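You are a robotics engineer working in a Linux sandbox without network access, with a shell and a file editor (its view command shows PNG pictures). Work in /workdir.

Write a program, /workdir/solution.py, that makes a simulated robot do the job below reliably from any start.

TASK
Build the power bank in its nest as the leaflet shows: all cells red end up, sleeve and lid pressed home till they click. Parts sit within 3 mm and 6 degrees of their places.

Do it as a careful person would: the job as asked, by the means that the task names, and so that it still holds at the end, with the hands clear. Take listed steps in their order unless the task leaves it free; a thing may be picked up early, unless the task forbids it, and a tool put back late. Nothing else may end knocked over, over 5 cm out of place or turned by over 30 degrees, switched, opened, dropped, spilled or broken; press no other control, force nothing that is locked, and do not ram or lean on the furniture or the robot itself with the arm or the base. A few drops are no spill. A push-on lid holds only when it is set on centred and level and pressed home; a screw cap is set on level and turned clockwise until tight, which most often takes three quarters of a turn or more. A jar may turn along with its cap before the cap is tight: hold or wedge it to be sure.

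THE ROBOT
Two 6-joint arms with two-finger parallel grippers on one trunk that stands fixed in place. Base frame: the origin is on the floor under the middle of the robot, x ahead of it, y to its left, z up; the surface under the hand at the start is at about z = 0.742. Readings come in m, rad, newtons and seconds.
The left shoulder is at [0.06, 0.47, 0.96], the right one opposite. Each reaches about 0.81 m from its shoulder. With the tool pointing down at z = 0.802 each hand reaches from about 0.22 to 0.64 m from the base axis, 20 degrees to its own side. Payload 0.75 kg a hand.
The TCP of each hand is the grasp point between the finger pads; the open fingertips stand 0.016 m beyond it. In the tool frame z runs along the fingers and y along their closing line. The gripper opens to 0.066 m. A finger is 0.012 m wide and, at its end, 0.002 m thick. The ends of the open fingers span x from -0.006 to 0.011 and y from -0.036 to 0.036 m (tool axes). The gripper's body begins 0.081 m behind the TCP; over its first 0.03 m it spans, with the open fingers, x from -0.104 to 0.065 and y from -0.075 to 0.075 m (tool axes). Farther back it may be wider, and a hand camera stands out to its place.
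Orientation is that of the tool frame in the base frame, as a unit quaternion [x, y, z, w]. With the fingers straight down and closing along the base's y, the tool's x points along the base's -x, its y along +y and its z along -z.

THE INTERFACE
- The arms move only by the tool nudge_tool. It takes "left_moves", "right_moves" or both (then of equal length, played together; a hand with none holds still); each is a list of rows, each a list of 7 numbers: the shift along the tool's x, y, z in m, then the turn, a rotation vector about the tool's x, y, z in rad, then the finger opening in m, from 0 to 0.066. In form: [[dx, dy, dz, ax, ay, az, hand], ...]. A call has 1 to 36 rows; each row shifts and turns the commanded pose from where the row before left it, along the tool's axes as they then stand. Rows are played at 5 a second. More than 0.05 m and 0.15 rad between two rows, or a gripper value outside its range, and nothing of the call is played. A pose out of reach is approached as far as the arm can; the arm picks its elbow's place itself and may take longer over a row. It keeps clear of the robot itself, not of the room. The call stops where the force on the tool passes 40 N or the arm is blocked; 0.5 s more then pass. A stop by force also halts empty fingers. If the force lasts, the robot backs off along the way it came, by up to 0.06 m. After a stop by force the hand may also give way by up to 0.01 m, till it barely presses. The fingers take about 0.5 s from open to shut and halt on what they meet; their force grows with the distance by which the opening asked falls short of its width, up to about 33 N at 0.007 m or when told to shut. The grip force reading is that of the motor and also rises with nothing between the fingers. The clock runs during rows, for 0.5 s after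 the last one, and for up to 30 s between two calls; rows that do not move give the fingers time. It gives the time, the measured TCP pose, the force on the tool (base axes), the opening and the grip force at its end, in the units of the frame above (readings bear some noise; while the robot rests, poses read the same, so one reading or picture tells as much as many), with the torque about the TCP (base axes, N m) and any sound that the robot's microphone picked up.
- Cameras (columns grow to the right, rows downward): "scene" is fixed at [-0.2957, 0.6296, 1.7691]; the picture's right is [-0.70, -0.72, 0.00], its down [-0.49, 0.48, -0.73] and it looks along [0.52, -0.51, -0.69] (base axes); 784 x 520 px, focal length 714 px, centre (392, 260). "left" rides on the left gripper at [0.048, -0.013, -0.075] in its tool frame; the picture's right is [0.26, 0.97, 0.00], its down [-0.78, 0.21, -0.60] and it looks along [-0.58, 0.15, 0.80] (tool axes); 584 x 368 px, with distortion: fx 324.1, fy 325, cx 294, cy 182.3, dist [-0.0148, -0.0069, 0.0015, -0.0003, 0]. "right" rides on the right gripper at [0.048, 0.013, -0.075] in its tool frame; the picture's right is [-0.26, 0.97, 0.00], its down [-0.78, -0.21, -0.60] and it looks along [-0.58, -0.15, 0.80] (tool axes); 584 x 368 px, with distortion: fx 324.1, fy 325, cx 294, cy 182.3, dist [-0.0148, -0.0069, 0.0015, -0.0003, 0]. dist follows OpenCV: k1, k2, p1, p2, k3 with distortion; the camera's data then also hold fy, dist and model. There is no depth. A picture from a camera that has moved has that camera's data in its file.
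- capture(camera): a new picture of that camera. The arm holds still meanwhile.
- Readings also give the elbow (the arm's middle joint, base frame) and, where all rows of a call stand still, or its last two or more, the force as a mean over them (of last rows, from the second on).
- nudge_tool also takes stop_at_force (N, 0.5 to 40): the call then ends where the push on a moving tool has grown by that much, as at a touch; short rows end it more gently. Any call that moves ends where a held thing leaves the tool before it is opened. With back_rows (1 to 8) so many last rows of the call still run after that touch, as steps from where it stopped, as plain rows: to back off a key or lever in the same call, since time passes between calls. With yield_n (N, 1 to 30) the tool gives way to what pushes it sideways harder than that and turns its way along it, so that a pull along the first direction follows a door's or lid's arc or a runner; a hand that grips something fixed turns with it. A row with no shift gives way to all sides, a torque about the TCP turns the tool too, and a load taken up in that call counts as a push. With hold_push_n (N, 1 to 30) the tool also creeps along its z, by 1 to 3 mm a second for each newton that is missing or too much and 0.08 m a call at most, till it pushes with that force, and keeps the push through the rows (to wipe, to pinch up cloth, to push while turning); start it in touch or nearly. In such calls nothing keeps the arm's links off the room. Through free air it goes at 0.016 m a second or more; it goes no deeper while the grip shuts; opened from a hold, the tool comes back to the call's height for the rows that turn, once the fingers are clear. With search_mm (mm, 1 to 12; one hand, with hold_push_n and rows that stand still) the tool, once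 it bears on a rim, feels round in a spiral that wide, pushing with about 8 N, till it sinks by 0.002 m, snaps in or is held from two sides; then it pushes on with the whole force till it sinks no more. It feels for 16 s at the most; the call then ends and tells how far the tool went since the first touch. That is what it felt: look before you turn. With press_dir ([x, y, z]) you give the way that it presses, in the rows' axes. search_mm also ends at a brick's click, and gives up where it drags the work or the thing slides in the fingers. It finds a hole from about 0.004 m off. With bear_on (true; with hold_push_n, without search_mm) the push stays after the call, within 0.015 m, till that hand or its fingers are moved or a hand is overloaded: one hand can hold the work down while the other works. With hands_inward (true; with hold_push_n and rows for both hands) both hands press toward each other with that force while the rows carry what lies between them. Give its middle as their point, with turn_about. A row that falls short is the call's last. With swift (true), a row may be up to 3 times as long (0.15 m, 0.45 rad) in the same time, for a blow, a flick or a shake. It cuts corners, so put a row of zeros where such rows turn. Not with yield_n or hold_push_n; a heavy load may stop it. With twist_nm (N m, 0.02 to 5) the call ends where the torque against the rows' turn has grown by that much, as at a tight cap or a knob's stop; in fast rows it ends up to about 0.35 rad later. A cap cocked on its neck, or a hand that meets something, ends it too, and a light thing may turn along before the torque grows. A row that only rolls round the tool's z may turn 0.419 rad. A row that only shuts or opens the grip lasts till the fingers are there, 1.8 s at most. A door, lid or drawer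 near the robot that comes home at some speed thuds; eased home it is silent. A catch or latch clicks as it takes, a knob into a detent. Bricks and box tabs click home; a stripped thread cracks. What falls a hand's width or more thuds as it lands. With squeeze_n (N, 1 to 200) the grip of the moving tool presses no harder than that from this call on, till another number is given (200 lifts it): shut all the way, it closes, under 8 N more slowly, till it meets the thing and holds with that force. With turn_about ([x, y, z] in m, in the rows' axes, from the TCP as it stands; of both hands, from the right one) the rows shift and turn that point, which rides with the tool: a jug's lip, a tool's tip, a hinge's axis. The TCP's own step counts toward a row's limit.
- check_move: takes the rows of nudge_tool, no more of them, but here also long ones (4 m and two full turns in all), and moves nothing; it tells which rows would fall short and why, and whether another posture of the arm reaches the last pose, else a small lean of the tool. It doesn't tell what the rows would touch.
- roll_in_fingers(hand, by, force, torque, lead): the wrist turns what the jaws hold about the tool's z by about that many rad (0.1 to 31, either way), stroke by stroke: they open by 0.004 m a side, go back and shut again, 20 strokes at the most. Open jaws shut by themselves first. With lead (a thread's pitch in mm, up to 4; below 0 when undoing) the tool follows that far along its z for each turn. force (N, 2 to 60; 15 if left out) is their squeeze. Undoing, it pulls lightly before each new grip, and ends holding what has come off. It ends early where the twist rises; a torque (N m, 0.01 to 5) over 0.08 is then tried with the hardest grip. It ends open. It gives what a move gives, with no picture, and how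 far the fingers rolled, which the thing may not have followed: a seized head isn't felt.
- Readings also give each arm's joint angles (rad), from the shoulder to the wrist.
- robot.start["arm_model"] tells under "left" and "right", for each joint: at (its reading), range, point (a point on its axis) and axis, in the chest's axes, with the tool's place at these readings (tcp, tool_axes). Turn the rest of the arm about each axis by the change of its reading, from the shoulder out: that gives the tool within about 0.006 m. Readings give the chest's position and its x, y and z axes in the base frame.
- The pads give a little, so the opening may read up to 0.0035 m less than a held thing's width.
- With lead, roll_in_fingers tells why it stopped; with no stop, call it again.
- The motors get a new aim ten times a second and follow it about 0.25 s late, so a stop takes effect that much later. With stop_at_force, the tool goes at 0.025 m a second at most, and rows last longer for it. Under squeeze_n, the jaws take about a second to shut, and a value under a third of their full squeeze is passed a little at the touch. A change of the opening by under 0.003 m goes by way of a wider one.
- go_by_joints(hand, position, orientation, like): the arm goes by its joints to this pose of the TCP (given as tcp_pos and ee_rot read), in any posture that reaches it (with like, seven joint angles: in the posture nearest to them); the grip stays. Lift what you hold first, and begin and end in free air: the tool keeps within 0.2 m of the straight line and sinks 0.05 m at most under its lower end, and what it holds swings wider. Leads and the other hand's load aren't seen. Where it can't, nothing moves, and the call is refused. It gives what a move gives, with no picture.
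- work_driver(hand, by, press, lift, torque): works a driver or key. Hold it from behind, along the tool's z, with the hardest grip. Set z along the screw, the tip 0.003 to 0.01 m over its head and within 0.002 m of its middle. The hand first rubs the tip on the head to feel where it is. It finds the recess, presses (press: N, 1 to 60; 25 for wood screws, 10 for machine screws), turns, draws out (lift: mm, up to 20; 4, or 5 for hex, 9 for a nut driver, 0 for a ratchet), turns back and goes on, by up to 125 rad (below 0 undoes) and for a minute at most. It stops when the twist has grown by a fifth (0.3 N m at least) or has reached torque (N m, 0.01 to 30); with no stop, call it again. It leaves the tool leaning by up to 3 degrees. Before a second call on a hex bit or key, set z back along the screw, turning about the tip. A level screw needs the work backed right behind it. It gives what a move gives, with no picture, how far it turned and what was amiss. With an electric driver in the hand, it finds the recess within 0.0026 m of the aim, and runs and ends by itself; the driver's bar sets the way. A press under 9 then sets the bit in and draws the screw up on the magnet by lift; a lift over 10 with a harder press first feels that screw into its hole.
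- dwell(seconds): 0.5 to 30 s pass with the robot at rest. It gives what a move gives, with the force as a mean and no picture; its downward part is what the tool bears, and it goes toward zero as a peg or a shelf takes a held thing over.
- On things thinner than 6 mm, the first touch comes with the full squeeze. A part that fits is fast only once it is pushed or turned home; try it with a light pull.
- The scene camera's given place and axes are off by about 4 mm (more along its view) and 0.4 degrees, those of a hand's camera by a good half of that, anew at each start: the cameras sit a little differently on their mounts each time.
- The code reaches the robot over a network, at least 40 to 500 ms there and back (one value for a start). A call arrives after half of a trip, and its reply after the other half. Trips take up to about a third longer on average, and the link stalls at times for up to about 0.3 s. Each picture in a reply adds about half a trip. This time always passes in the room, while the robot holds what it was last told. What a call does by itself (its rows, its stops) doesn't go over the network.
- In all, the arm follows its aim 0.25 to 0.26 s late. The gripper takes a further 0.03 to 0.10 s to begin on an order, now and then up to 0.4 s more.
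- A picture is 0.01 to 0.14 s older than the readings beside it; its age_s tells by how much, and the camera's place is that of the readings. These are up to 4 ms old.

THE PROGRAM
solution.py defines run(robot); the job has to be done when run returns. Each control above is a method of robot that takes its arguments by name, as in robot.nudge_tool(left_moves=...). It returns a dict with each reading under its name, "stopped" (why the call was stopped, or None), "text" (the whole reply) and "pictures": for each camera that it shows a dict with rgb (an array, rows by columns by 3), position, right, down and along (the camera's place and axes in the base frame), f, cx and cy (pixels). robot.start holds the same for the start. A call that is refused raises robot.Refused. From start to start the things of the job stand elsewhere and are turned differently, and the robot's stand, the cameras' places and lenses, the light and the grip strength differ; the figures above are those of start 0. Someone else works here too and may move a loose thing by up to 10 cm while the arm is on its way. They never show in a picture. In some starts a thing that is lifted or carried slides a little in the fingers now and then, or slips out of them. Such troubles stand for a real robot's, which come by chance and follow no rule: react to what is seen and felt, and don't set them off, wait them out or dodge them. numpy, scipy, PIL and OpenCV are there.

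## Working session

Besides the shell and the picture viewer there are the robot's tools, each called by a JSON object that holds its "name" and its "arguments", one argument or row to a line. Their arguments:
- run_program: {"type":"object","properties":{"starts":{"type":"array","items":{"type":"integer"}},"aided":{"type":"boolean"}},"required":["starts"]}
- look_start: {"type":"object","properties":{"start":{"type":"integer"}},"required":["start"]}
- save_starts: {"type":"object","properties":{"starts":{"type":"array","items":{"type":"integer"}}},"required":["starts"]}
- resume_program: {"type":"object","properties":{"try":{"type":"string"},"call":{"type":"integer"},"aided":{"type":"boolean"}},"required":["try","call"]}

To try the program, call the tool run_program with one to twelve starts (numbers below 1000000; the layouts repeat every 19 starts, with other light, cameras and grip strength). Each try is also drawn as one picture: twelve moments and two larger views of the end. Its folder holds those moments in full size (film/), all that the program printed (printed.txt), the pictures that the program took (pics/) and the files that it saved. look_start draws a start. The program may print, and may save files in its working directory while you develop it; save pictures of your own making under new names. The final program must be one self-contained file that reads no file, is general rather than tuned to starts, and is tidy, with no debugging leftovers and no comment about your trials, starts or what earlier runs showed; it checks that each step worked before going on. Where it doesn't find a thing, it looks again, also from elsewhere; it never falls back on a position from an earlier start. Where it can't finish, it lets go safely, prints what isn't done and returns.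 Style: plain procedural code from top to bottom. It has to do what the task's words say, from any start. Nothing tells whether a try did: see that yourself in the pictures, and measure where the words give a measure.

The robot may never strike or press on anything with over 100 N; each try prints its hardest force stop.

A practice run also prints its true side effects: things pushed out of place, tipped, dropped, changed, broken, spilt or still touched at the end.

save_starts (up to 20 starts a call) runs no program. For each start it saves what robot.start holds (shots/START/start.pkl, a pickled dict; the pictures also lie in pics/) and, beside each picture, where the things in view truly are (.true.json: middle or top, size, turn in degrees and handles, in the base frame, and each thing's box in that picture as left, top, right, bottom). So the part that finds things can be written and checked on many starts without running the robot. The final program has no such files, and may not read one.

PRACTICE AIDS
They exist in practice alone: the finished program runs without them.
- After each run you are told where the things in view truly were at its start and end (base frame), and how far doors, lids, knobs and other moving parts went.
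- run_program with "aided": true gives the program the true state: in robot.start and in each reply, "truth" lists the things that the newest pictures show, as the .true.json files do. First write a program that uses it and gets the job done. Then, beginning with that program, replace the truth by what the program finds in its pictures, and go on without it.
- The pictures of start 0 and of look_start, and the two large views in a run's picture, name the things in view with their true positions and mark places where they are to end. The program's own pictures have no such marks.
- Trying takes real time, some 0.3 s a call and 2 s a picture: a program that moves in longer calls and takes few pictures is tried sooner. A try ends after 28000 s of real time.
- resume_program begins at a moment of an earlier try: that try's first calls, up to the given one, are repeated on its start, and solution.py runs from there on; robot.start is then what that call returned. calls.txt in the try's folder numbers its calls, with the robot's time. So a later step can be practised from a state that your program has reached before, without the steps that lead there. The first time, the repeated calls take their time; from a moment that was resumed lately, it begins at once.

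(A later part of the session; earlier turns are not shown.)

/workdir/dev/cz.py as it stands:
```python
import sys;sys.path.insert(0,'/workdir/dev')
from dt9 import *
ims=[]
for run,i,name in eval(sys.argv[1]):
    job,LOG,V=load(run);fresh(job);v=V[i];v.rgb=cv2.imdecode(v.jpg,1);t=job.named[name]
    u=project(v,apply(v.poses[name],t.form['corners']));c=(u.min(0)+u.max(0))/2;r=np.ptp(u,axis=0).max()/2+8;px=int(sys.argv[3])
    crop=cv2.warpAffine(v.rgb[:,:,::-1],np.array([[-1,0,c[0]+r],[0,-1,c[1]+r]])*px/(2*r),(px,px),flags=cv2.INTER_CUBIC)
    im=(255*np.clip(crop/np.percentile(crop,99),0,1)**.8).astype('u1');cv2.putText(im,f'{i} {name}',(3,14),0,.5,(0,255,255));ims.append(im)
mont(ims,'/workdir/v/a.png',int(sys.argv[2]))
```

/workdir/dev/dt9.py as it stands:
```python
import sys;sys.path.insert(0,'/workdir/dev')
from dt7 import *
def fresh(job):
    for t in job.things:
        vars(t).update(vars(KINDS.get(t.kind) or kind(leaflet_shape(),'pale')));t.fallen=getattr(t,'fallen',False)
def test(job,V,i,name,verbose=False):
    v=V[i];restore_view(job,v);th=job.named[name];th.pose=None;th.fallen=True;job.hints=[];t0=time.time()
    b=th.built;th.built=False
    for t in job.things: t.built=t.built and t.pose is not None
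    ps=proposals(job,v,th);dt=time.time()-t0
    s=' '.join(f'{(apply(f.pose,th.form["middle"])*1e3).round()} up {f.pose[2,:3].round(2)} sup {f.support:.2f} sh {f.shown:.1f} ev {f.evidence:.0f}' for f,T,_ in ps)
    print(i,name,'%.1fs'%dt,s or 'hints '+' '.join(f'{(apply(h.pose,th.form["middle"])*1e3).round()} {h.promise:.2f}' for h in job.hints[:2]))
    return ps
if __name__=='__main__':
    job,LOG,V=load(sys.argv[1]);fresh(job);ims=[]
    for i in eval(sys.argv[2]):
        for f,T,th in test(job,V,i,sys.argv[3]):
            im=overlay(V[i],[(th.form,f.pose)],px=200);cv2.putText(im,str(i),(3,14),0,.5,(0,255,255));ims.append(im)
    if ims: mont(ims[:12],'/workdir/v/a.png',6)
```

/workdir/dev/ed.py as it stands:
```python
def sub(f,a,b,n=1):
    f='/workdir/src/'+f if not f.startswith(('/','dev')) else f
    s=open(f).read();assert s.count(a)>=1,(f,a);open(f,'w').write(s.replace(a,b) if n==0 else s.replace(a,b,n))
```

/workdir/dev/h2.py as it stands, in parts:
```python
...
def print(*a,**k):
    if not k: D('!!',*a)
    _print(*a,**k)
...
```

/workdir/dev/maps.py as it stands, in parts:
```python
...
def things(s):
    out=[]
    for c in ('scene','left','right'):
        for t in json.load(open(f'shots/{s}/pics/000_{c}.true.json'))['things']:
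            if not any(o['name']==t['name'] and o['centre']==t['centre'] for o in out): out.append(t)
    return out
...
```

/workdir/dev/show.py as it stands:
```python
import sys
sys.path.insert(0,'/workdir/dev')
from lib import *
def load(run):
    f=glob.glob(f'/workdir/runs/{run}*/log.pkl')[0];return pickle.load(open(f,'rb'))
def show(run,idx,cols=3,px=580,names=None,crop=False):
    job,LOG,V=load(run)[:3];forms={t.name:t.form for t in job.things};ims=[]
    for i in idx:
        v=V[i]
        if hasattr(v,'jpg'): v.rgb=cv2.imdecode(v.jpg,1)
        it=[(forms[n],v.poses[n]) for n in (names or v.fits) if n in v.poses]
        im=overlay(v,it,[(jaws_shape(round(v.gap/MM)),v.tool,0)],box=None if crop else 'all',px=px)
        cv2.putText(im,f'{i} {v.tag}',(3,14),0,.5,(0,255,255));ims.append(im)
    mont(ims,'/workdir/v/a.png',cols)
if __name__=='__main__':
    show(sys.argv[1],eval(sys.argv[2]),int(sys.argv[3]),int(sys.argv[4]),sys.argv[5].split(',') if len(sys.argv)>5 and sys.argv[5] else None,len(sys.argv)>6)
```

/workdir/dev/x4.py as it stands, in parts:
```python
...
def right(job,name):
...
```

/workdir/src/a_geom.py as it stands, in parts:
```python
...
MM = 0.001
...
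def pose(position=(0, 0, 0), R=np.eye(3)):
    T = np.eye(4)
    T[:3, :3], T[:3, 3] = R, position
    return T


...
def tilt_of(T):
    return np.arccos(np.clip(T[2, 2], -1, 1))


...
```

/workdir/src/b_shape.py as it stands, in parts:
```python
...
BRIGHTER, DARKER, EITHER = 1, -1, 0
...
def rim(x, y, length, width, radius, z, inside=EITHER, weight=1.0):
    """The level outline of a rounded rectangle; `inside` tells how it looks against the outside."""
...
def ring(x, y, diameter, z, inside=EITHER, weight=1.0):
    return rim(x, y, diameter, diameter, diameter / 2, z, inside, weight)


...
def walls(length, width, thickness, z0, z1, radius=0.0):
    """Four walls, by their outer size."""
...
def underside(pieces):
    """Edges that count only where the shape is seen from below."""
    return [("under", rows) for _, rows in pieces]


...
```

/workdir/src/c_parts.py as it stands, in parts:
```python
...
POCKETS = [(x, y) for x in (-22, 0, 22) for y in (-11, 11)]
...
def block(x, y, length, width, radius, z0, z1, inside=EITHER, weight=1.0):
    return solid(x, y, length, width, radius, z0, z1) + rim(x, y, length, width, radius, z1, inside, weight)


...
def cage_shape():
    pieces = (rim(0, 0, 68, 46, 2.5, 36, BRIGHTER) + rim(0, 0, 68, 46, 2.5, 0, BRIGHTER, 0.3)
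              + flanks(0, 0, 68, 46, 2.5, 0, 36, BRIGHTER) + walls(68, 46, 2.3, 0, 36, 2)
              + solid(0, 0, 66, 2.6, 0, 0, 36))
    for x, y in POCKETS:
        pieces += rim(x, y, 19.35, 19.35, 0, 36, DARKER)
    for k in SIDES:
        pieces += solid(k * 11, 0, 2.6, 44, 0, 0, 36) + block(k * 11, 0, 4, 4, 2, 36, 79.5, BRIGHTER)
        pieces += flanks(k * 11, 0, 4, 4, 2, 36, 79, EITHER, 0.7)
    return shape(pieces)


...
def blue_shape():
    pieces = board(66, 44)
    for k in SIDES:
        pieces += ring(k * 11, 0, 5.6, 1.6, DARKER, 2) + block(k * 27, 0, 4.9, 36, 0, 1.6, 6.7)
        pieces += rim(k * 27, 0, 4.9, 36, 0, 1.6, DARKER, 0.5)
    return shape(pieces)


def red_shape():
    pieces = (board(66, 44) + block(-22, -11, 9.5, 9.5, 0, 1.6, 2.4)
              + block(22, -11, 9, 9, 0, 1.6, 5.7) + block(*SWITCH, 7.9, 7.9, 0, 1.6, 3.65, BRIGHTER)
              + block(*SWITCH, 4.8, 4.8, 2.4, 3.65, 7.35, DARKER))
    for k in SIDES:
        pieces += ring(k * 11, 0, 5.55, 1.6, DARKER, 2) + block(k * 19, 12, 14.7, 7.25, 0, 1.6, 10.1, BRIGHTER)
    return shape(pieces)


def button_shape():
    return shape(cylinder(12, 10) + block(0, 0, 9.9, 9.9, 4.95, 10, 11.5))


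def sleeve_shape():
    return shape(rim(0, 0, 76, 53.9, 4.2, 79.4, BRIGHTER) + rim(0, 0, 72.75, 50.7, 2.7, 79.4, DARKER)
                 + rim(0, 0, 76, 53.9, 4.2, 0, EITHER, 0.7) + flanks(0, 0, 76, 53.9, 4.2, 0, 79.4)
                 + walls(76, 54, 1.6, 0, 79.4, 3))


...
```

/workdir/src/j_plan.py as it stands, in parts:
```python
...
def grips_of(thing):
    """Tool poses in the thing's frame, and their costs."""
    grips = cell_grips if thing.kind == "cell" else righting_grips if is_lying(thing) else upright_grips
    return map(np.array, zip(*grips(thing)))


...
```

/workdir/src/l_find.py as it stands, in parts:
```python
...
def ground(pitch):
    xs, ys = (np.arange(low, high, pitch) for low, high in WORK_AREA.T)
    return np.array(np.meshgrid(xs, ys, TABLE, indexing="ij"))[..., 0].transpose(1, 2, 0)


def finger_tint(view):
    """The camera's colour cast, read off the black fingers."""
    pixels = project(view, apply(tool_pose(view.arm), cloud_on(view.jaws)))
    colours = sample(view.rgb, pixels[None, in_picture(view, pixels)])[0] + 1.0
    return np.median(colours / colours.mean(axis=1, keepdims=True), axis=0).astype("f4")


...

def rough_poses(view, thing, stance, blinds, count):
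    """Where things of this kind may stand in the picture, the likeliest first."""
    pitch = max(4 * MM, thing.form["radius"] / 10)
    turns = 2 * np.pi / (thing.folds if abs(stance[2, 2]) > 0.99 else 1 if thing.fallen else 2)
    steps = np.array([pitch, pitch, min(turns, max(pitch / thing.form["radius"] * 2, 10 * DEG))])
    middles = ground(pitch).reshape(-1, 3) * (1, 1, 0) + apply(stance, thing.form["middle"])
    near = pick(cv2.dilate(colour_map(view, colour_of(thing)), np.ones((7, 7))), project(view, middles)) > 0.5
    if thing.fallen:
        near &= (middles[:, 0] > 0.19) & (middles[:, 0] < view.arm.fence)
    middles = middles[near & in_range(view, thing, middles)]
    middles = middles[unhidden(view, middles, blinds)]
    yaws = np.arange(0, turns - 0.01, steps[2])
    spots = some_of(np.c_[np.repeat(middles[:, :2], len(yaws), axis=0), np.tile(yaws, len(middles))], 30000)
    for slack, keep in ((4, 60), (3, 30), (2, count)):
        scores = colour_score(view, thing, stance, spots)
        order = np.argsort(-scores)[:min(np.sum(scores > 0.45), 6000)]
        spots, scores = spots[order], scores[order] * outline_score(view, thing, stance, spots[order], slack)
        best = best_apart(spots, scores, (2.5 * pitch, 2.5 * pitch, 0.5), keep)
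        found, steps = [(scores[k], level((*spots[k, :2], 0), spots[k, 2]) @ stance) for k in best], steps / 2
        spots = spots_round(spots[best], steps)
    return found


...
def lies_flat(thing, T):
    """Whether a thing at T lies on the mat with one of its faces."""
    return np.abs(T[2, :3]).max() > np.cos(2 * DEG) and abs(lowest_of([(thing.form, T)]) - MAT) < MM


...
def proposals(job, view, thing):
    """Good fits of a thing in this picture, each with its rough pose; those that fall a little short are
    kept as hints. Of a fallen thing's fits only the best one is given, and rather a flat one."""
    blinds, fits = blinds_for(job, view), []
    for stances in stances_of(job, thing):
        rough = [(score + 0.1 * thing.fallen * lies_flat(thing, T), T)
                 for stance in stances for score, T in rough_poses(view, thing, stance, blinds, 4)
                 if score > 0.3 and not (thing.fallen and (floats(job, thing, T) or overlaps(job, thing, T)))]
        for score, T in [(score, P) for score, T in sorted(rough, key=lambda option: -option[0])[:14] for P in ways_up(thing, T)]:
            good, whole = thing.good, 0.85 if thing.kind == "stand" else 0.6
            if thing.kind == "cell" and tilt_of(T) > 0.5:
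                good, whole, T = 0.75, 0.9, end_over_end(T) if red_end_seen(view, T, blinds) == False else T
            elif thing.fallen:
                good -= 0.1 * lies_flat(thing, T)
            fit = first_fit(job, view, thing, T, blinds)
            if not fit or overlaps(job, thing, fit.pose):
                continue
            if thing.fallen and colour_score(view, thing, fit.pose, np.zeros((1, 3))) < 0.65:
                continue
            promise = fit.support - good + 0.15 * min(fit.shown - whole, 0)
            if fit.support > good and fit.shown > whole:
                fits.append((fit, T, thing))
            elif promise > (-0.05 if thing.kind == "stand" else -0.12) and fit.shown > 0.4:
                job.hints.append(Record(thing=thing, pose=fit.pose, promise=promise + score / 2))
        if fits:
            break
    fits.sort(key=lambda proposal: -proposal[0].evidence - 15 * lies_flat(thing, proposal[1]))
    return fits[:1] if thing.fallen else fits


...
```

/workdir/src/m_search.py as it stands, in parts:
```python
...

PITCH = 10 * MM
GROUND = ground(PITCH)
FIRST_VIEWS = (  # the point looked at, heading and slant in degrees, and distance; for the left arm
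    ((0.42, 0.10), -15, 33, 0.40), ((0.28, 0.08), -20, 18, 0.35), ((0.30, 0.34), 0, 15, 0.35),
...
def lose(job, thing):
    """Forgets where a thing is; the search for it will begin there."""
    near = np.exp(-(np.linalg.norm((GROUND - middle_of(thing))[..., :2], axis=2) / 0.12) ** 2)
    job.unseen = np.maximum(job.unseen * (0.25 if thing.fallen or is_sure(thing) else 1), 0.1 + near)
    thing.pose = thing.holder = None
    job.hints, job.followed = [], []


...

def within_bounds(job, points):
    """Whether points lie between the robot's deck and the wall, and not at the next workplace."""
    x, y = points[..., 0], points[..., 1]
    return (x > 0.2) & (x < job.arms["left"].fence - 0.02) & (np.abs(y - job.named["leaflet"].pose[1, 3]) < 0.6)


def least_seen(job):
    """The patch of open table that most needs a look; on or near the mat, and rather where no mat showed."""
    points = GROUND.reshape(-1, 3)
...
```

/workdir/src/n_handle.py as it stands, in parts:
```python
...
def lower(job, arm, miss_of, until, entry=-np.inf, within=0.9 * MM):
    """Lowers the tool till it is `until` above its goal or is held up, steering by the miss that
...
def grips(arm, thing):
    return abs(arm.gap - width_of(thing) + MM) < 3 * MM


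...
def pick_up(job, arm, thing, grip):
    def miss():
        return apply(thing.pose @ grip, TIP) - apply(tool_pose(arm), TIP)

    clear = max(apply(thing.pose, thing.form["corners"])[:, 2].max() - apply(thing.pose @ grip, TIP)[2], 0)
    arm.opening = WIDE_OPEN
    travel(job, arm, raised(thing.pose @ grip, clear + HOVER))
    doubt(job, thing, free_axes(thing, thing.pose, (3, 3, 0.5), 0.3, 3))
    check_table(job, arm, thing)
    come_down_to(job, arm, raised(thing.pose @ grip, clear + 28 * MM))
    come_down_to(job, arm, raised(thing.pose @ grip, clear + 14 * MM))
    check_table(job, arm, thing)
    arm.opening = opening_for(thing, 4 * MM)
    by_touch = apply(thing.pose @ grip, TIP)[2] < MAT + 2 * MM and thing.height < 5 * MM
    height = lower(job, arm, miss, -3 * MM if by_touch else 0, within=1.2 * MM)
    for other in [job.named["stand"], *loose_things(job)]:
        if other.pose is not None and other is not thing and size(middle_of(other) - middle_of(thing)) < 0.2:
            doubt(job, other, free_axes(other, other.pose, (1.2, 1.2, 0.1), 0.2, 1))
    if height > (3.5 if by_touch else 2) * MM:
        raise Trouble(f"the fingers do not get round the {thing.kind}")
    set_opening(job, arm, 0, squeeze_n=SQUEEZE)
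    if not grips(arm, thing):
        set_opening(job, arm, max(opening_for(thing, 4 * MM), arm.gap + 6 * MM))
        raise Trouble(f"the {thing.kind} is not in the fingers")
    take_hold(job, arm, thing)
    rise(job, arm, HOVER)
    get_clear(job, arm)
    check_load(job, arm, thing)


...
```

{"name": "run_program", "arguments": {
  "starts": [4]
}}

```text
start 4: the program ran to its end; ended at 1102 s after 575 calls; force stops 3, the hardest at 40 N; side effects: none; picture: runs/031_start4/film.png
truly, at the start (base frame, m): bottom cap middle [0.348, 0.08, 0.749], turned -175.0 degrees; green contact board middle [0.46, -0.214, 0.756], turned -87.0 degrees; cell cage middle [0.352, 0.297, 0.782], turned -160.0 degrees; cell middle [0.605, 0.341, 0.772], turned -56.0 degrees; cell middle [0.465, 0.305, 0.779], turned -50.0 degrees; cell middle [0.282, 0.234, 0.774], turned 79.0 degrees; cell middle [0.392, 0.187, 0.774], turned -22.0 degrees; cell middle [0.283, 0.153, 0.774], turned 177.0 degrees; cell middle [0.302, -0.025, 0.774], turned -118.0 degrees; blue contact board middle [0.466, -0.314, 0.759], turned -87.0 degrees; red control board middle [0.472, -0.413, 0.76], turned -87.0 degrees; power button middle [0.317, -0.395, 0.748], turned -179.0 degrees; sleeve middle [0.34, -0.288, 0.781], turned 173.0 degrees; port lid middle [0.341, -0.14, 0.749], turned 29.0 degrees; cell stand middle [0.465, 0.245, 0.753], turned -90.0 degrees; board rest middle [0.466, -0.314, 0.748], turned -87.0 degrees
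truly, at the end (base frame, m): bottom cap middle [0.323, 0.439, 0.749], turned -63.0 degrees; green contact board middle [0.381, -0.415, 0.743], turned -91.0 degrees; cell cage middle [0.352, 0.297, 0.782], turned -160.0 degrees; cell middle [0.605, 0.341, 0.772], turned -56.0 degrees; cell middle [0.282, 0.234, 0.774], turned 79.0 degrees; cell middle [0.392, 0.187, 0.774], turned -22.0 degrees; cell middle [0.283, 0.153, 0.774], turned 177.0 degrees; cell middle [0.302, -0.025, 0.774], turned -118.0 degrees; blue contact board middle [0.347, 0.133, 0.746], turned 88.0 degrees; red control board middle [0.354, 0.006, 0.747], turned -60.0 degrees; power button middle [0.353, -0.191, 0.748], turned 68.0 degrees; sleeve middle [0.34, -0.288, 0.781], turned 173.0 degrees; port lid middle [0.322, -0.141, 0.749], turned 119.0 degrees; board rest middle [0.466, -0.314, 0.748], turned -87.0 degrees; leaflet middle [0.624, 0.0, 0.873], turned -90.0 degrees; cell stand middle [0.465, 0.245, 0.753], turned -90.0 degrees
he force on the tool passed its limit at 40 N (the readings are from after the stop); the commanded pose is now the measured one)
   green at 392.3 -444.4 743.1 yaw -91 tilt 180 up [ 0.01  0.   -1.  ] views 65 66
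   setback the right arm did not get there (stopped in row 1 (right hand): the force on the tool passed its limit at 40 N (the readings are from after the stop); the commanded pose is now the measured one)
   green at 391.9 -444.4 743.4 yaw -90 tilt 180 up [ 0.  0. -1.] views 68 69
   setback the right arm did not get there (stopped in row 1 (right hand): the force on the tool passed its limit at 40 N (the readings are from after the stop); the commanded pose is now the measured one)
   green at 392.1 -444.1 743.1 yaw -90 tilt 180 up [-0.01  0.   -1.  ] views 71 72
   green at 388.5 -414.6 742.6 yaw -90 tilt 0 up [0. 0. 1.] views 77 79
   blue at 332.0 55.0 745.0 yaw 121 tilt 179 up [ 0.01  0.01 -1.  ] views 84 86
   blue at 390.6 388.0 745.8 yaw -121 tilt 179 up [-0.02 -0.   -1.  ] views 92 92
   blue at 410.2 448.5 745.2 yaw 91 tilt 178 up [ 0.    0.03 -1.  ] views 97 99
   blue at 398.9 497.1 746.3 yaw 60 tilt 178 up [-0.02  0.01 -1.  ] views 104 108
   blue at 351.3 136.3 746.9 yaw 88 tilt 0 up [ 0.   -0.01  1.  ] views 113 116
   red at 406.6 -137.0 747.6 yaw -97 tilt 176 up [ 0.   -0.07 -1.  ] views 121 123
   red at 359.0 8.8 747.7 yaw -59 tilt 0 up [-0. -0.  1.] views 128 130
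   button at 358.8 -188.1 748.2 yaw 69 tilt 107 up [-0.96 -0.   -0.3 ] views 135 137
~^^^^^^^
  File "solution.py", line 2428, in _run
    if not right(job,name) and job.named[name].pose is None: job.things.remove(job.named[name])
           ~~~~~^^^^^^^^^^
  File "solution.py", line 2417, in right
    leg=way_for(job,t,False)
  File "solution.py", line 2332, in way_for
    t0=time.process_time();leg=_way_for(job,t,to_seat,ob)
                               ~~~~~~~~^^^^^^^^^^^^^^^^^^
  File "solution.py", line 2108, in way_for
    best = cheapest([best, plan(job, thing, goals, spots, obstacles or known(job), roll)])
                           ~~~~^^^^^^^^^^^^^^^^^^^^^^^^^^^^^^^^^^^^^^^^^^^^^^^^^^^^^^^^^
  File "solution.py", line 1219, in plan
    grip_costs += job.dice.uniform(0, 3 * max(job.setbacks - 1, 0), len(grips))
numpy._core._exceptions._UFuncOutputCastingError: Cannot cast ufunc 'add' output from dtype('float64') to dtype('int64') with casting rule 'same_kind'

lid~ slide green~ green~ green~ green~ blue~ blue~ blue~ blue~ red~ | calls 575 views 137 cpu 156
```

```bash
cd /workdir; grep -v "^\[[0-9]*\]        " runs/031_start4/dbg.txt | sed -n '/LOSE lid/,$p' | grep -v "look\|face\|  load\|Trace\|File\|\^" | cut -c1-150 | head -90; sed -n '/look61/,/look64/p' runs/031_start4/dbg.txt | cut -c1-170 | tail -22
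```

```text
[75]   LOSE lid at 349.9 -189.3 779.7 yaw 121 tilt 111
[77]   FOUND lid at 330.4 -154.4 748.0 yaw 119 tilt 180
[79] !!    lid at 330.0 -154.0 748.5 yaw 120 tilt 179 up [-0.   -0.01 -1.  ] views 25 27
[79]   way lid  aside  right cost 16.4 final True tilt 84 camup False tip 28.5 0.0 6.5 lift 28 to 347.0 -174.9 775.0 t 0.5
[79] == lid at 330.0 -154.0 748.5 yaw 120 tilt 179 right final True t 162
[97]   held 1.7 0.1 -1.0 0.1 -0.1 0.4 gap 0.0535
[97]   way lid held aside  right cost 14.3 final True tilt 84 camup False tip 29.5 -0.1 8.2 lift 28 to 347.0 -174.9 775.0 t 0.5
[99]   SWUNG -0.0 0.0 0.4 0.2 -2.7 -0.1
[103]   SWUNG -0.5 0.0 -0.8 -0.0 1.5 -0.0
[106]   at 0.0 -0.7 28.3 1.8 1.2 -0.3 lift 0.028 p -2.5
[111]   LOSE lid at 350.1 -180.8 777.5 yaw 119 tilt 68
[113]   FOUND lid at 327.2 -140.8 748.4 yaw 119 tilt 0
[115] !!    lid at 327.3 -140.6 748.4 yaw 119 tilt 0 up [-0.01  0.    1.  ] views 33 35
[129]   held -0.5 0.1 0.2 0.3 -1.1 0.3 gap 0.0528
[131]   SWUNG 1.4 0.1 -1.8 0.5 4.4 0.9
[138]   at 0.6 -0.2 34.5 -0.1 -0.6 -0.1 lift 0.035 p -1.1
[143]   LOSE cap at 350.6 389.8 777.9 yaw 91 tilt 112
[147]   FOUND cap at 231.3 240.0 755.9 yaw -89 tilt 164
[149]   LOSE cap at 231.3 240.1 755.9 yaw -89 tilt 164
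[151]   FOUND cap at 208.4 88.5 764.9 yaw -89 tilt 151
[153] !!    cap at 208.3 88.9 765.1 yaw -89 tilt 154 up [ 0.02  0.44 -0.9 ] views 40 45
[153]   way cap  aside  None t 0.8
[153] !!    no way
[153] == slide cap at 208.3 88.9 765.1 yaw -89 tilt 154 -34.8 -19.8 0.0
[155] !!    setback the cap is not where it was
[157]   LOSE cap at 208.0 89.2 765.1 yaw -89 tilt 154
[159]   FOUND cap at 207.9 74.5 769.7 yaw 90 tilt 89
[161]   LOSE cap at 207.9 74.5 769.7 yaw 90 tilt 89
[161]   FOUND cap at 225.4 80.3 779.4 yaw -152 tilt 90
[163]   LOSE cap at 225.4 80.4 779.4 yaw -171 tilt 90
[166]   FOUND cap at 312.2 -139.5 785.5 yaw -163 tilt 111
[168]   LOSE cap at 312.3 -139.6 785.4 yaw -163 tilt 111
[174]   FOUND cap at 236.7 -292.4 770.5 yaw -91 tilt 165
[176]   LOSE cap at 236.7 -292.4 770.5 yaw -91 tilt 165
[176] !! cap NOT FOUND views 46 56
[196]   held -0.5 0.1 0.4 0.0 -0.2 0.4 gap 0.0446
[205]   at 0.0 -0.8 34.7 -0.5 -0.3 -0.3 lift 0.035 p -1.7
[210]   LOSE green at 390.0 -400.8 773.6 yaw 89 tilt 111
[212]   FOUND green at 391.9 -444.7 744.1 yaw -91 tilt 177
[214] !!    green at 391.8 -444.2 743.8 yaw -91 tilt 179 up [ 0.   -0.02 -1.  ] views 61 63
[214]   way green  aside  right cost 14.5 final True tilt 77 camup False tip 24.3 0.0 0.8 lift 28 to 390.0 -400.8 774.2 t 0.6
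[214] == green at 391.8 -444.2 743.8 yaw -91 tilt 179 right final True t 459
[229]    STOP stopped in row 1 (right hand): the force on the tool passed its limit at 40 N (the readings are from after the stop); the commanded pose
[229] !!    setback the right arm did not get there (stopped in row 1 (right hand): the force on the tool passed its limit at 40 N (the readings are f
[233] !!    green at 392.3 -444.4 743.1 yaw -91 tilt 180 up [ 0.01  0.   -1.  ] views 65 66
[233]   way green  aside  right cost 14.4 final True tilt 77 camup False tip 24.3 0.0 0.8 lift 28 to 390.0 -380.8 774.2 t 0.6
[233] == green at 392.3 -444.4 743.1 yaw -91 tilt 180 right final True t 492
[250]    STOP stopped in row 1 (right hand): the force on the tool passed its limit at 40 N (the readings are from after the stop); the commanded pose
[250] !!    setback the right arm did not get there (stopped in row 1 (right hand): the force on the tool passed its limit at 40 N (the readings are f
[254] !!    green at 391.9 -444.4 743.4 yaw -90 tilt 180 up [ 0.  0. -1.] views 68 69
[254]   way green  aside  right cost 14.9 final True tilt 77 camup False tip 0.0 0.0 1.5 lift 28 to 390.0 -380.8 774.2 t 0.6
[254] == green at 391.9 -444.4 743.4 yaw -90 tilt 180 right final True t 522
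[266]    STOP stopped in row 1 (right hand): the force on the tool passed its limit at 40 N (the readings are from after the stop); the commanded pose
[266] !!    setback the right arm did not get there (stopped in row 1 (right hand): the force on the tool passed its limit at 40 N (the readings are f
[270] !!    green at 392.1 -444.1 743.1 yaw -90 tilt 180 up [-0.01  0.   -1.  ] views 71 72
[270]   way green  aside  right cost 19.1 final True tilt 77 camup False tip 24.3 0.0 0.8 lift 28 to 390.0 -380.8 774.2 t 0.6
[270] == green at 392.1 -444.1 743.1 yaw -90 tilt 180 right final True t 549
[287]   held 0.0 -0.4 0.5 0.5 -0.6 -0.8 gap 0.0446
[287]   way green held aside  right cost 13.4 final True tilt 77 camup False tip 24.6 0.1 0.6 lift 28 to 390.0 -380.8 774.2 t 0.5
[296]   at 0.3 0.8 28.4 -0.3 -1.1 -0.1 lift 0.028 p 0.7
[301]   LOSE green at 390.3 -379.2 774.5 yaw -94 tilt 73
[303]   FOUND green at 389.0 -414.2 742.0 yaw -90 tilt 0
[305] !!    green at 388.5 -414.6 742.6 yaw -90 tilt 0 up [0. 0. 1.] views 77 79
[322]   held 1.2 0.2 -2.8 0.0 -0.5 0.4 gap 0.0432
[331]   at -0.4 0.3 34.4 -0.3 0.1 -0.2 lift 0.035 p -8.6
[336]   LOSE blue at 349.6 100.3 772.0 yaw 90 tilt 112
[339]   FOUND blue at 332.2 54.9 744.8 yaw 121 tilt 180
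[341] !!    blue at 332.0 55.0 745.0 yaw 121 tilt 179 up [ 0.01  0.01 -1.  ] views 84 86
[341]   way blue  aside  left cost 27.7 final False tilt 0 camup False tip 0.0 0.0 3.0 lift 0 to 390.0 390.0 748.7 t 0.6
[341] == blue at 332.0 55.0 745.0 yaw 121 tilt 179 left final False t 684
[353]   held -0.7 0.0 0.0 0.1 -1.2 -0.2 gap 0.0429
[353]   way blue held aside  left cost 27.0 final False tilt 1 camup True tip 0.7 -0.0 2.9 lift 0 to 390.0 390.0 748.7 t 0.5
[365]   at 0.2 -1.3 -0.8 -0.7 -2.5 -0.5 lift 0.0 p 4.9
[372] !!    blue at 390.6 388.0 745.8 yaw -121 tilt 179 up [-0.02 -0.   -1.  ] views 92 92
[372]   way blue  aside  left cost 14.6 final True tilt 77 camup False tip -23.5 0.0 0.8 lift 28 to 350.0 103.2 773.5 t 0.4
[372] == blue at 390.6 388.0 745.8 yaw -121 tilt 179 left final True t 731
[385]   held -0.0 0.0 -1.5 0.1 0.3 -0.2 gap 0.0429
[385]   way blue held aside  left cost 13.7 final True tilt 78 camup False tip -22.8 -0.1 2.0 lift 28 to 410.0 413.2 773.5 t 0.6
[394]   at 0.8 0.0 28.0 0.4 -0.8 0.0 lift 0.028 p -2.3
[399]   LOSE blue at 410.7 410.0 774.5 yaw -87 tilt 73
[401]   FOUND blue at 411.4 449.6 749.6 yaw 92 tilt 171
[403] !!    blue at 410.2 448.5 745.2 yaw 91 tilt 178 up [ 0.    0.03 -1.  ] views 97 99
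[403]   way blue  aside  left cost 14.7 final True tilt 77 camup False tip 23.5 0.0 0.8 lift 28 to 418.4 422.8 773.5 t 0.5
[403] == blue at 410.2 448.5 745.2 yaw 91 tilt 178 left final True t 784
[418]   held -0.0 -0.7 0.3 0.7 0.0 -1.1 gap 0.0429
[418]   way blue held aside  left cost 13.6 final True tilt 77 camup False tip 23.7 -0.1 0.5 lift 28 to 420.0 423.2 773.5 t 0.5
[427]   at 0.1 -0.5 28.1 0.6 -0.9 -0.1 lift 0.028 p -2.2
[432]   LOSE blue at 420.1 419.5 774.5 yaw 93 tilt 73
[436]   FOUND blue at 401.0 494.9 760.7 yaw 56 tilt 138
[438]   LOSE blue at 401.1 494.9 760.7 yaw 56 tilt 138
[212]   look61r: nest? 0.96/0.1/0.0 blue 0.99/1.0/0.3 red? 1.00/0.1/0.0 sleeve 0.80/0.8/0.3 button 0.68/1.0/0.0
[212]   FOUND green at 391.9 -444.7 744.1 yaw -91 tilt 177
[213]   face 391.9 -444.7 744.1 green right
[214]   look62r: nest 0.79/0.7/0.1 stand 0.96/0.9/0.1 cage? 0.45/0.8/0.1 green 0.86/1.0/0.7 red 0.86/0.9/0.3 sleeve 0.61/1.0/0.5 cell 2 0.91/0.3/0.1 cell 3 0.75/0.8/0.1 c
[214] !!    green at 391.8 -444.2 743.8 yaw -91 tilt 179 up [ 0.   -0.02 -1.  ] views 61 63
[214]   way green  aside  right cost 14.5 final True tilt 77 camup False tip 24.3 0.0 0.8 lift 28 to 390.0 -400.8 774.2 t 0.6
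[214] == green at 391.8 -444.2 743.8 yaw -91 tilt 179 right final True t 459
[216]   look63r: green 0.99/0.8/0.7 red? 1.00/0.1/0.1 button 0.93/0.6/0.1
[219]   look64r: green 0.98/0.7/0.1
```

```bash
cd /workdir; python dev/cz.py "[('031',i,n) for i,n in [(66,'green'),(67,'green'),(87,'blue'),(88,'blue'),(100,'blue'),(124,'red'),(125,'red'),(135,'button'),(136,'button'),(89,'blue')]]" 5 260
```

```text
(no output)
```

View /workdir/v/a.png

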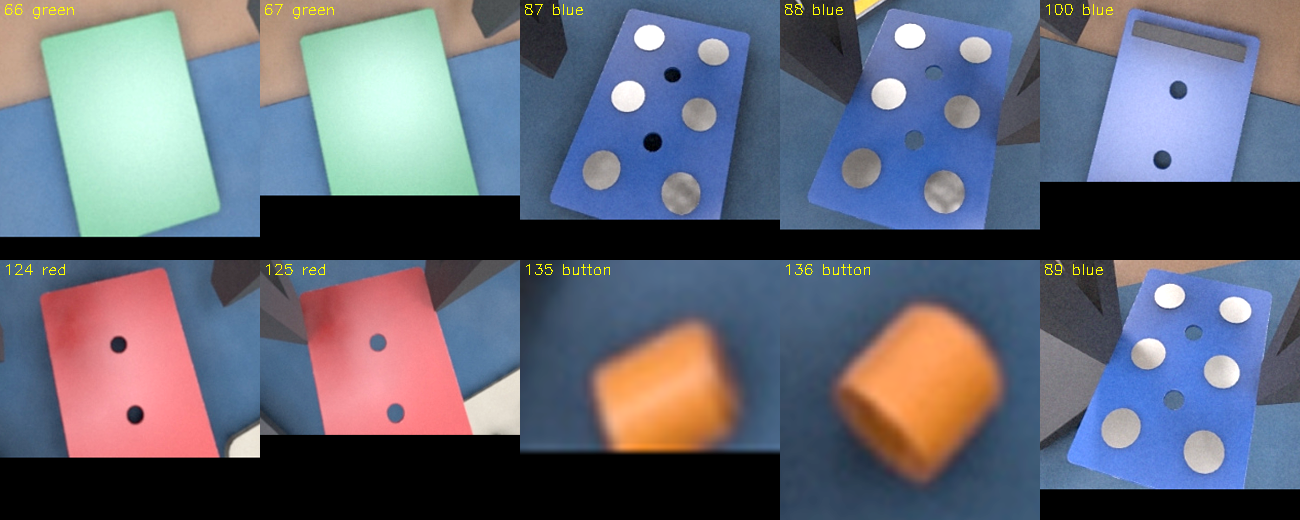

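```bash
cd /workdir; sed -n '/^\[219\]/,/^\[229\]    STOP/p;/^\[275\]/,/^\[287\]   held/p' runs/031_start4/dbg.txt | cut -c1-120 | tail -32; python dev/show.py 031 "[39,40,41,42,43,44]" 3 400 cap
```

```text
[219]   look64r: green 0.98/0.7/0.1
[219]        0.1 0.5 -14.1 p -1.3 s 8.0 F 3.6 -9.2 3.9
[220]        0.7 -0.3 -4.2 p -3.2 s 3.6 F 0.6 -10.4 -0.8
[221]        0.9 -1.2 -1.8 p -2.0 s 2.5 F -1.1 -6.1 -3.7
[222]        1.5 -1.1 -0.3 p -1.0 s 0.0 F 0.5 -4.1 -6.3
[223]        1.4 -1.1 -0.2 p -1.1 s 0.0 F -2.3 -3.9 -10.8
[224]        0.9 -0.9 -0.1 p -1.2 s 0.0 F -4.8 -4.5 -11.4
[225]        0.8 -0.8 -0.1 p -1.2 s 2.5 F -5.2 -4.7 -12.3
[226]        0.6 -0.6 0.1 p 1.1 s 2.5 F -5.0 2.0 -15.2
[227]        0.6 -0.6 0.1 p 3.6 s 2.5 F -3.0 7.7 -16.1
[228]        0.2 -0.5 0.4 p 5.9 s 2.1 F -3.4 13.7 -17.7
[229]    STOP stopped in row 1 (right hand): the force on the tool passed its limit at 40 N (the readings are from after
[275]   look73r: green 0.98/0.7/0.3
[275]        1.7 0.6 -14.9 p -0.2 s 8.0 F -4.1 -3.4 -0.4
[276]        2.5 -0.5 -5.4 p -1.8 s 0.0 F 3.2 -6.6 -5.6
[277]        1.9 -0.4 -5.1 p -2.1 s 4.0 F 3.2 -4.0 -12.2
[278]        -0.2 0.0 -1.6 p -1.5 s 2.5 F 2.0 -3.3 -9.0
[279]        -0.3 0.1 -0.3 p -0.3 s 2.5 F 2.5 -0.2 -9.0
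[280]        -0.8 0.3 -0.2 p 2.1 s 2.5 F 3.9 5.8 -8.0
[281]        -1.2 0.6 -0.1 p 4.5 s 0.0 F 5.9 11.5 -6.7
[282]        -1.2 0.6 -0.1 p 4.5 s 0.0 F 6.7 10.0 -3.7
[283]        -1.2 0.6 -0.1 p 4.5 s 0.0 F 7.5 7.2 2.9
[287]   look74r: 
[287]     load 0.99/0.6 True
[287]   held 0.0 -0.4 0.5 0.5 -0.6 -0.8 gap 0.0446Traceback (most recent call last):
  File "/workdir/dev/show.py", line 16, in <module>
    show(sys.argv[1],eval(sys.argv[2]),int(sys.argv[3]),int(sys.argv[4]),sys.argv[5].split(',') if len(sys.argv)>5 and sys.argv[5] else None,len(sys.argv)>6)
    ~~~~^^^^^^^^^^^^^^^^^^^^^^^^^^^^^^^^^^^^^^^^^^^^^^^^^^^^^^^^^^^^^^^^^^^^^^^^^^^^^^^^^^^^^^^^^^^^^^^^^^^^^^^^^^^^^^^^^^^^^^^^^^^^^^^^^^^^^^^^^^^^^^^^^^^^^
  File "/workdir/dev/show.py", line 11, in show
    it=[(forms[n],v.poses[n]) for n in (names or v.fits) if n in v.poses]
         ~~~~~^^^
KeyError: 'cap'
```

View /workdir/v/a.png

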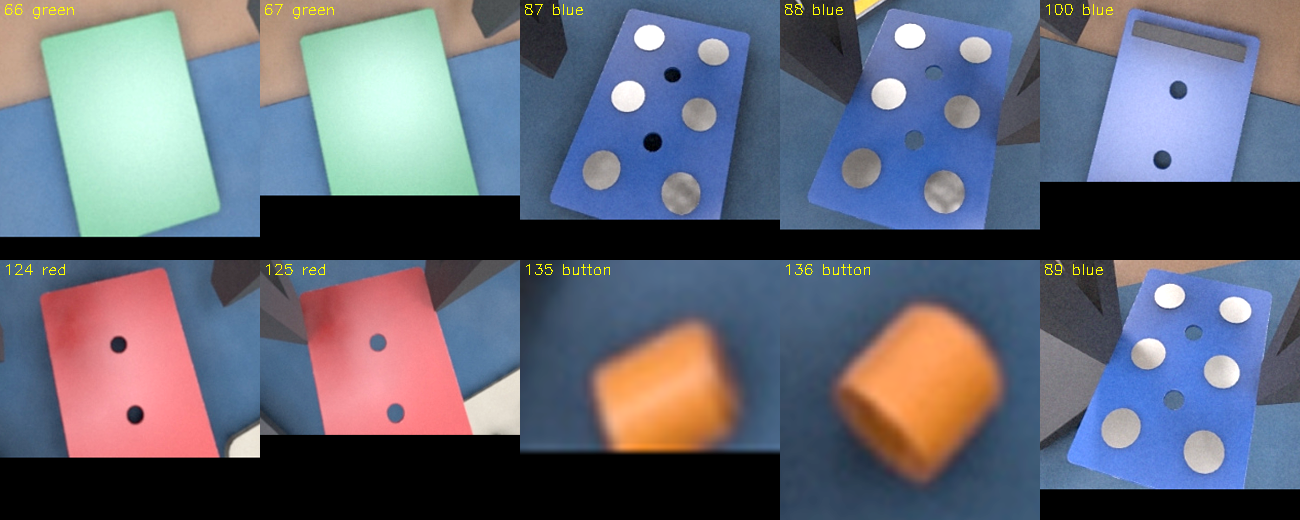

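```bash
cd /workdir; sed -i 's/forms={t.name:t.form for t in job.things}/forms={**{k:x.form for k,x in KINDS.items()},**{t.name:t.form for t in job.things if t.kind not in KINDS or t.kind=="cell"}}/' dev/show.py; python dev/show.py 031 "[40,41,42,43,48,51]" 3 400 cap
```

```text
(no output)
```

View /workdir/v/a.png

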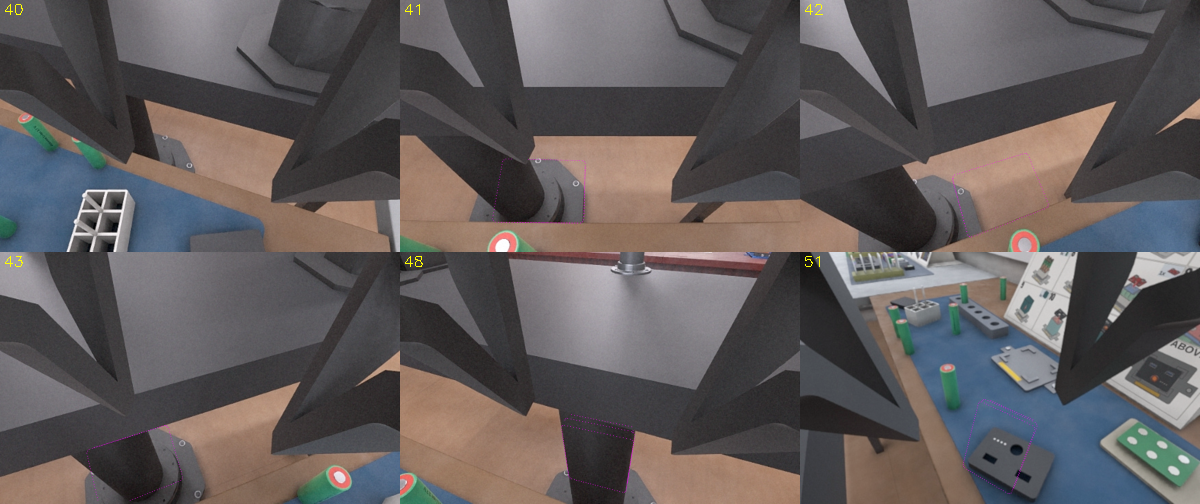

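```bash
cd /workdir; cat > /tmp/e7.py <<'EOF'
import sys;sys.path.insert(0,'/workdir/dev')
from ed import sub
sub('j_plan.py','return map(np.array, zip(*grips(thing)))','return [np.array(column, float) for column in zip(*grips(thing))]')
sub('n_handle.py','''    height = lower(job, arm, miss, -3 * MM if by_touch else 0, within=1.2 * MM)
''','''    height = lower(job, arm, miss, *((-3 * MM, 2 * MM) if by_touch else (0,)), within=1.2 * MM)
''')
sub('c_parts.py','''        pieces += rim(k * 27, 0, 4.9, 36, 0, 1.6, DARKER, 0.5)
''','''        pieces += rim(k * 27, 0, 4.9, 36, 0, 1.6, DARKER, 0.5) + underside(ring(k * 11, 0, 5.6, 0))
    for x, y in POCKETS:
        pieces += underside(ring(x, y, 9.5, -0.9, BRIGHTER))
''')
sub('c_parts.py','''1.6, 10.1, BRIGHTER)
''','''1.6, 10.1, BRIGHTER)
        pieces += underside(ring(k * 11, 0, 5.55, 0))
''')
sub('c_parts.py','''rim(x, y, 19.35, 19.35, 0, 36, DARKER)
''','''rim(x, y, 19.35, 19.35, 0, 36, DARKER) + underside(rim(x, y, 19.35, 19.35, 0, 0, DARKER))
''')
sub('c_parts.py','''block(0, 0, 9.9, 9.9, 4.95, 10, 11.5))''','''block(0, 0, 9.9, 9.9, 4.95, 10, 11.5) + underside(ring(0, 0, 10, 0, DARKER)))''')
sub('c_parts.py','''+ walls(76, 54, 1.6, 0, 79.4, 3))''','''+ underside(rim(0, 0, 72.75, 50.7, 2.7, 0, DARKER)) + walls(76, 54, 1.6, 0, 79.4, 3))''')
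sub('l_find.py','''    if thing.fallen:
        near &= (middles[:, 0] > 0.19) & (middles[:, 0] < view.arm.fence)
''','''    if thing.fallen:
        near &= within_bounds(job, middles)
''')
sub('l_find.py','def rough_poses(view,','def rough_poses(job, view,')
sub('l_find.py','in rough_poses(view,','in rough_poses(job, view,')
sub('l_find.py','''                good -= 0.1 * lies_flat(thing, T)
''','''                good = max(good, 0.77 * (tilt_of(T) > 0.5)) - 0.1 * lies_flat(thing, T)
''')
sub('m_search.py','''def within_bounds(job, points):
    """Whether points lie between the robot's deck and the wall, and not at the next workplace."""
    x, y = points[..., 0], points[..., 1]
    return (x > 0.2) & (x < job.arms["left"].fence - 0.02) & (np.abs(y - job.named["leaflet"].pose[1, 3]) < 0.6)


''','')
sub('l_find.py','''def finger_tint''','''def within_bounds(job, points):
    """Whether points lie between the table's edge, which runs just before the mat, and the wall, and not
    at the next workplace."""
    x, y, edge = points[..., 0], points[..., 1], GROUND[np.argmax(job.mat.sum(axis=1) > 15), 0, 0] - 0.03
    return (x > edge) & (x < job.arms["left"].fence - 0.02) & (np.abs(y - job.named["leaflet"].pose[1, 3]) < 0.6)


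def finger_tint''')
sub('m_search.py','''PITCH = 10 * MM
GROUND = ground(PITCH)
''','')
sub('l_find.py','''transpose(1, 2, 0)

''','''transpose(1, 2, 0)


PITCH = 10 * MM
GROUND = ground(PITCH)

''')
sub('m_search.py','''    thing.pose = thing.holder = None
''','''    job.mat &= near < 0.88
    thing.pose = thing.holder = None
''')
sub('dev/x4.py',"""if not right(job,name) and job.named[name].pose is None: job.things.remove(job.named[name])""","""if not right(job,name) and job.named[name].pose is None: job.named[name].kind='gone'""")
EOF
python /tmp/e7.py; python dev/dt9.py 031 "[84,85,87,97,98,99,106,107,113,114]" blue | cut -c1-110;python dev/dt9.py 031 "[135,136]" button
cat > /tmp/t.py <<'EOF'
import sys;sys.path.insert(0,'/workdir/dev')
from dt9 import *
for r in ('029_start0','029_start1','029_start3','029_start5','029_start7','029_start8','030','031'):
    job=load(r)[0];s=job.mat.sum(axis=1);print(r,GROUND[np.argmax(s>15),0,0].round(2),s[6:16],GROUND[np.nonzero(s>15)[0][-1],0,0].round(2),GROUND[0,np.nonzero(job.mat.sum(0)>5)[0][[0,-1]],1])
EOF
python /tmp/t.py
sed -i '$d' dev/x4.py; echo "KNOCKS=[('cap',about_y(112*DEG),35),('button',about_y(80*DEG),12),('cage',about_y(80*DEG),2),('sleeve',about_y(80*DEG),2),('cage',turn((70*DEG,0,0)),25),('blue',about_y(112*DEG),35),('green',about_y(112*DEG),35)]" >> dev/x4.py; dev/mk.sh dev/h2.py dev/x4.py
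```

```text
84 blue 1.9s [332.  55. 745.] up [-0. -0. -1.] sup 0.95 sh 1.0 ev 233
85 blue 1.5s [332.  55. 745.] up [-0.  0. -1.] sup 0.91 sh 1.0 ev 217
87 blue 0.9s hints 
97 blue 1.4s hints [410. 448. 745.] 0.62 [411. 448. 742.] 0.21
98 blue 1.6s [410. 448. 748.] up [-0.  0.  1.] sup 0.98 sh 1.0 ev 202
99 blue 1.4s [410. 448. 749.] up [-0.01  0.01  1.  ] sup 0.92 sh 0.9 ev 169
106 blue 1.6s [399. 497. 746.] up [-0.02  0.03 -1.  ] sup 0.88 sh 1.0 ev 198
107 blue 1.7s [399. 497. 747.] up [-0.02  0.01 -1.  ] sup 0.84 sh 1.0 ev 179
113 blue 0.4s hints 
114 blue 1.8s [351. 136. 746.] up [-0.01 -0.    1.  ] sup 0.93 sh 1.0 ev 197
135 button 0.6s [ 359. -187.  743.] up [-0.95  0.   -0.31] sup 0.92 sh 0.7 ev 39
136 button 0.6s [ 360. -188.  746.] up [-1.  0. -0.] sup 0.74 sh 1.0 ev 30
029_start0 0.23 [ 6 87 89 88 89 95 97 98 95 94] 0.46 [-0.66  0.45]
029_start1 0.23 [ 0 91 87 85 84 83 84 85 83 82] 0.46 [-0.55  0.36]
029_start3 0.34 [0 0 0 0 0 0 0 0 0 0] 0.57 [-0.66  0.4 ]
029_start5 0.23 [ 2 27 84 93 93 93 93 93 93 93] 0.47 [-0.66  0.4 ]
029_start7 0.28 [ 7  7  9  7  6  6 39 98 96 95] 0.52 [-0.66  0.46]
029_start8 0.29 [ 0  2  4  3  2  3  3 93 95 90] 0.52 [-0.66  0.46]
030 0.29 [ 0  0  0  0  0  0  0 89 80 73] 0.52 [-0.66  0.4 ]
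031 0.29 [ 8  7  7  8  7  7 13 87 92 91] 0.52 [-0.66  0.52]
```

{"name": "run_program", "arguments": {
  "starts": [6]
}}

```text
start 6: the program ran to its end; ended at 320 s after 206 calls; force stops 0; side effects: none; picture: runs/032_start6/film.png
truly, at the start (base frame, m): bottom cap middle [0.381, 0.144, 0.749], turned -37.0 degrees; green contact board middle [0.464, -0.216, 0.756], turned -87.0 degrees; cell cage middle [0.37, 0.306, 0.782], turned 65.0 degrees; cell middle [0.297, 0.27, 0.774], turned -86.0 degrees; cell middle [0.633, 0.286, 0.772], turned 39.0 degrees; cell middle [0.465, 0.265, 0.779], turned -10.0 degrees; cell middle [0.465, 0.225, 0.779], turned 30.0 degrees; cell middle [0.465, 0.185, 0.779], turned 70.0 degrees; cell middle [0.325, 0.064, 0.774], turned -103.0 degrees; blue contact board middle [0.47, -0.316, 0.759], turned -87.0 degrees; red control board middle [0.476, -0.416, 0.76], turned -87.0 degrees; power button middle [0.357, -0.003, 0.748], turned 52.0 degrees; sleeve middle [0.321, -0.328, 0.781], turned -161.0 degrees; port lid middle [0.333, -0.127, 0.749], turned 110.0 degrees; cell stand middle [0.465, 0.245, 0.753], turned -90.0 degrees; leaflet middle [0.632, 0.0, 0.873], turned -90.0 degrees
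truly, at the end (base frame, m): bottom cap middle [0.381, 0.144, 0.749], turned -37.0 degrees; green contact board middle [0.464, -0.216, 0.756], turned -87.0 degrees; cell cage middle [0.374, 0.26, 0.782], turned 92.0 degrees; cell middle [0.297, 0.27, 0.774], turned -86.0 degrees; cell middle [0.633, 0.286, 0.772], turned 39.0 degrees; cell middle [0.465, 0.265, 0.779], turned -10.0 degrees; cell middle [0.465, 0.225, 0.779], turned 30.0 degrees; cell middle [0.465, 0.185, 0.779], turned 70.0 degrees; cell middle [0.325, 0.064, 0.774], turned -103.0 degrees; blue contact board middle [0.39, -0.437, 0.746], turned -89.0 degrees; red control board middle [0.476, -0.416, 0.76], turned -87.0 degrees; power button middle [0.357, -0.003, 0.748], turned 52.0 degrees; sleeve middle [0.321, -0.328, 0.781], turned -161.0 degrees; port lid middle [0.332, -0.126, 0.749], turned 109.0 degrees; charger middle [0.293, -0.675, 0.753], turned -90.0 degrees; board rest middle [0.47, -0.316, 0.748], turned -87.0 degrees
cap cannot knock
button knock failed the button is not where it was
   cage at 375.1 378.0 776.1 yaw 62 tilt 90 up [-1.  0.  0.] views 30 35
   cage at 380.3 259.5 781.5 yaw -89 tilt 0 up [ 0. -0.  1.] views 41 41
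sleeve cannot knock
cage cannot knock
   blue at 373.6 -183.3 752.0 yaw 151 tilt 166 up [ 0.24  0.   -0.97] views 46 48
   blue at 392.3 -440.2 745.8 yaw 90 tilt 0 up [0.   0.01 1.  ] views 53 55
green cannot knock
cage~ blue~ | calls 206 views 55 cpu 58
```

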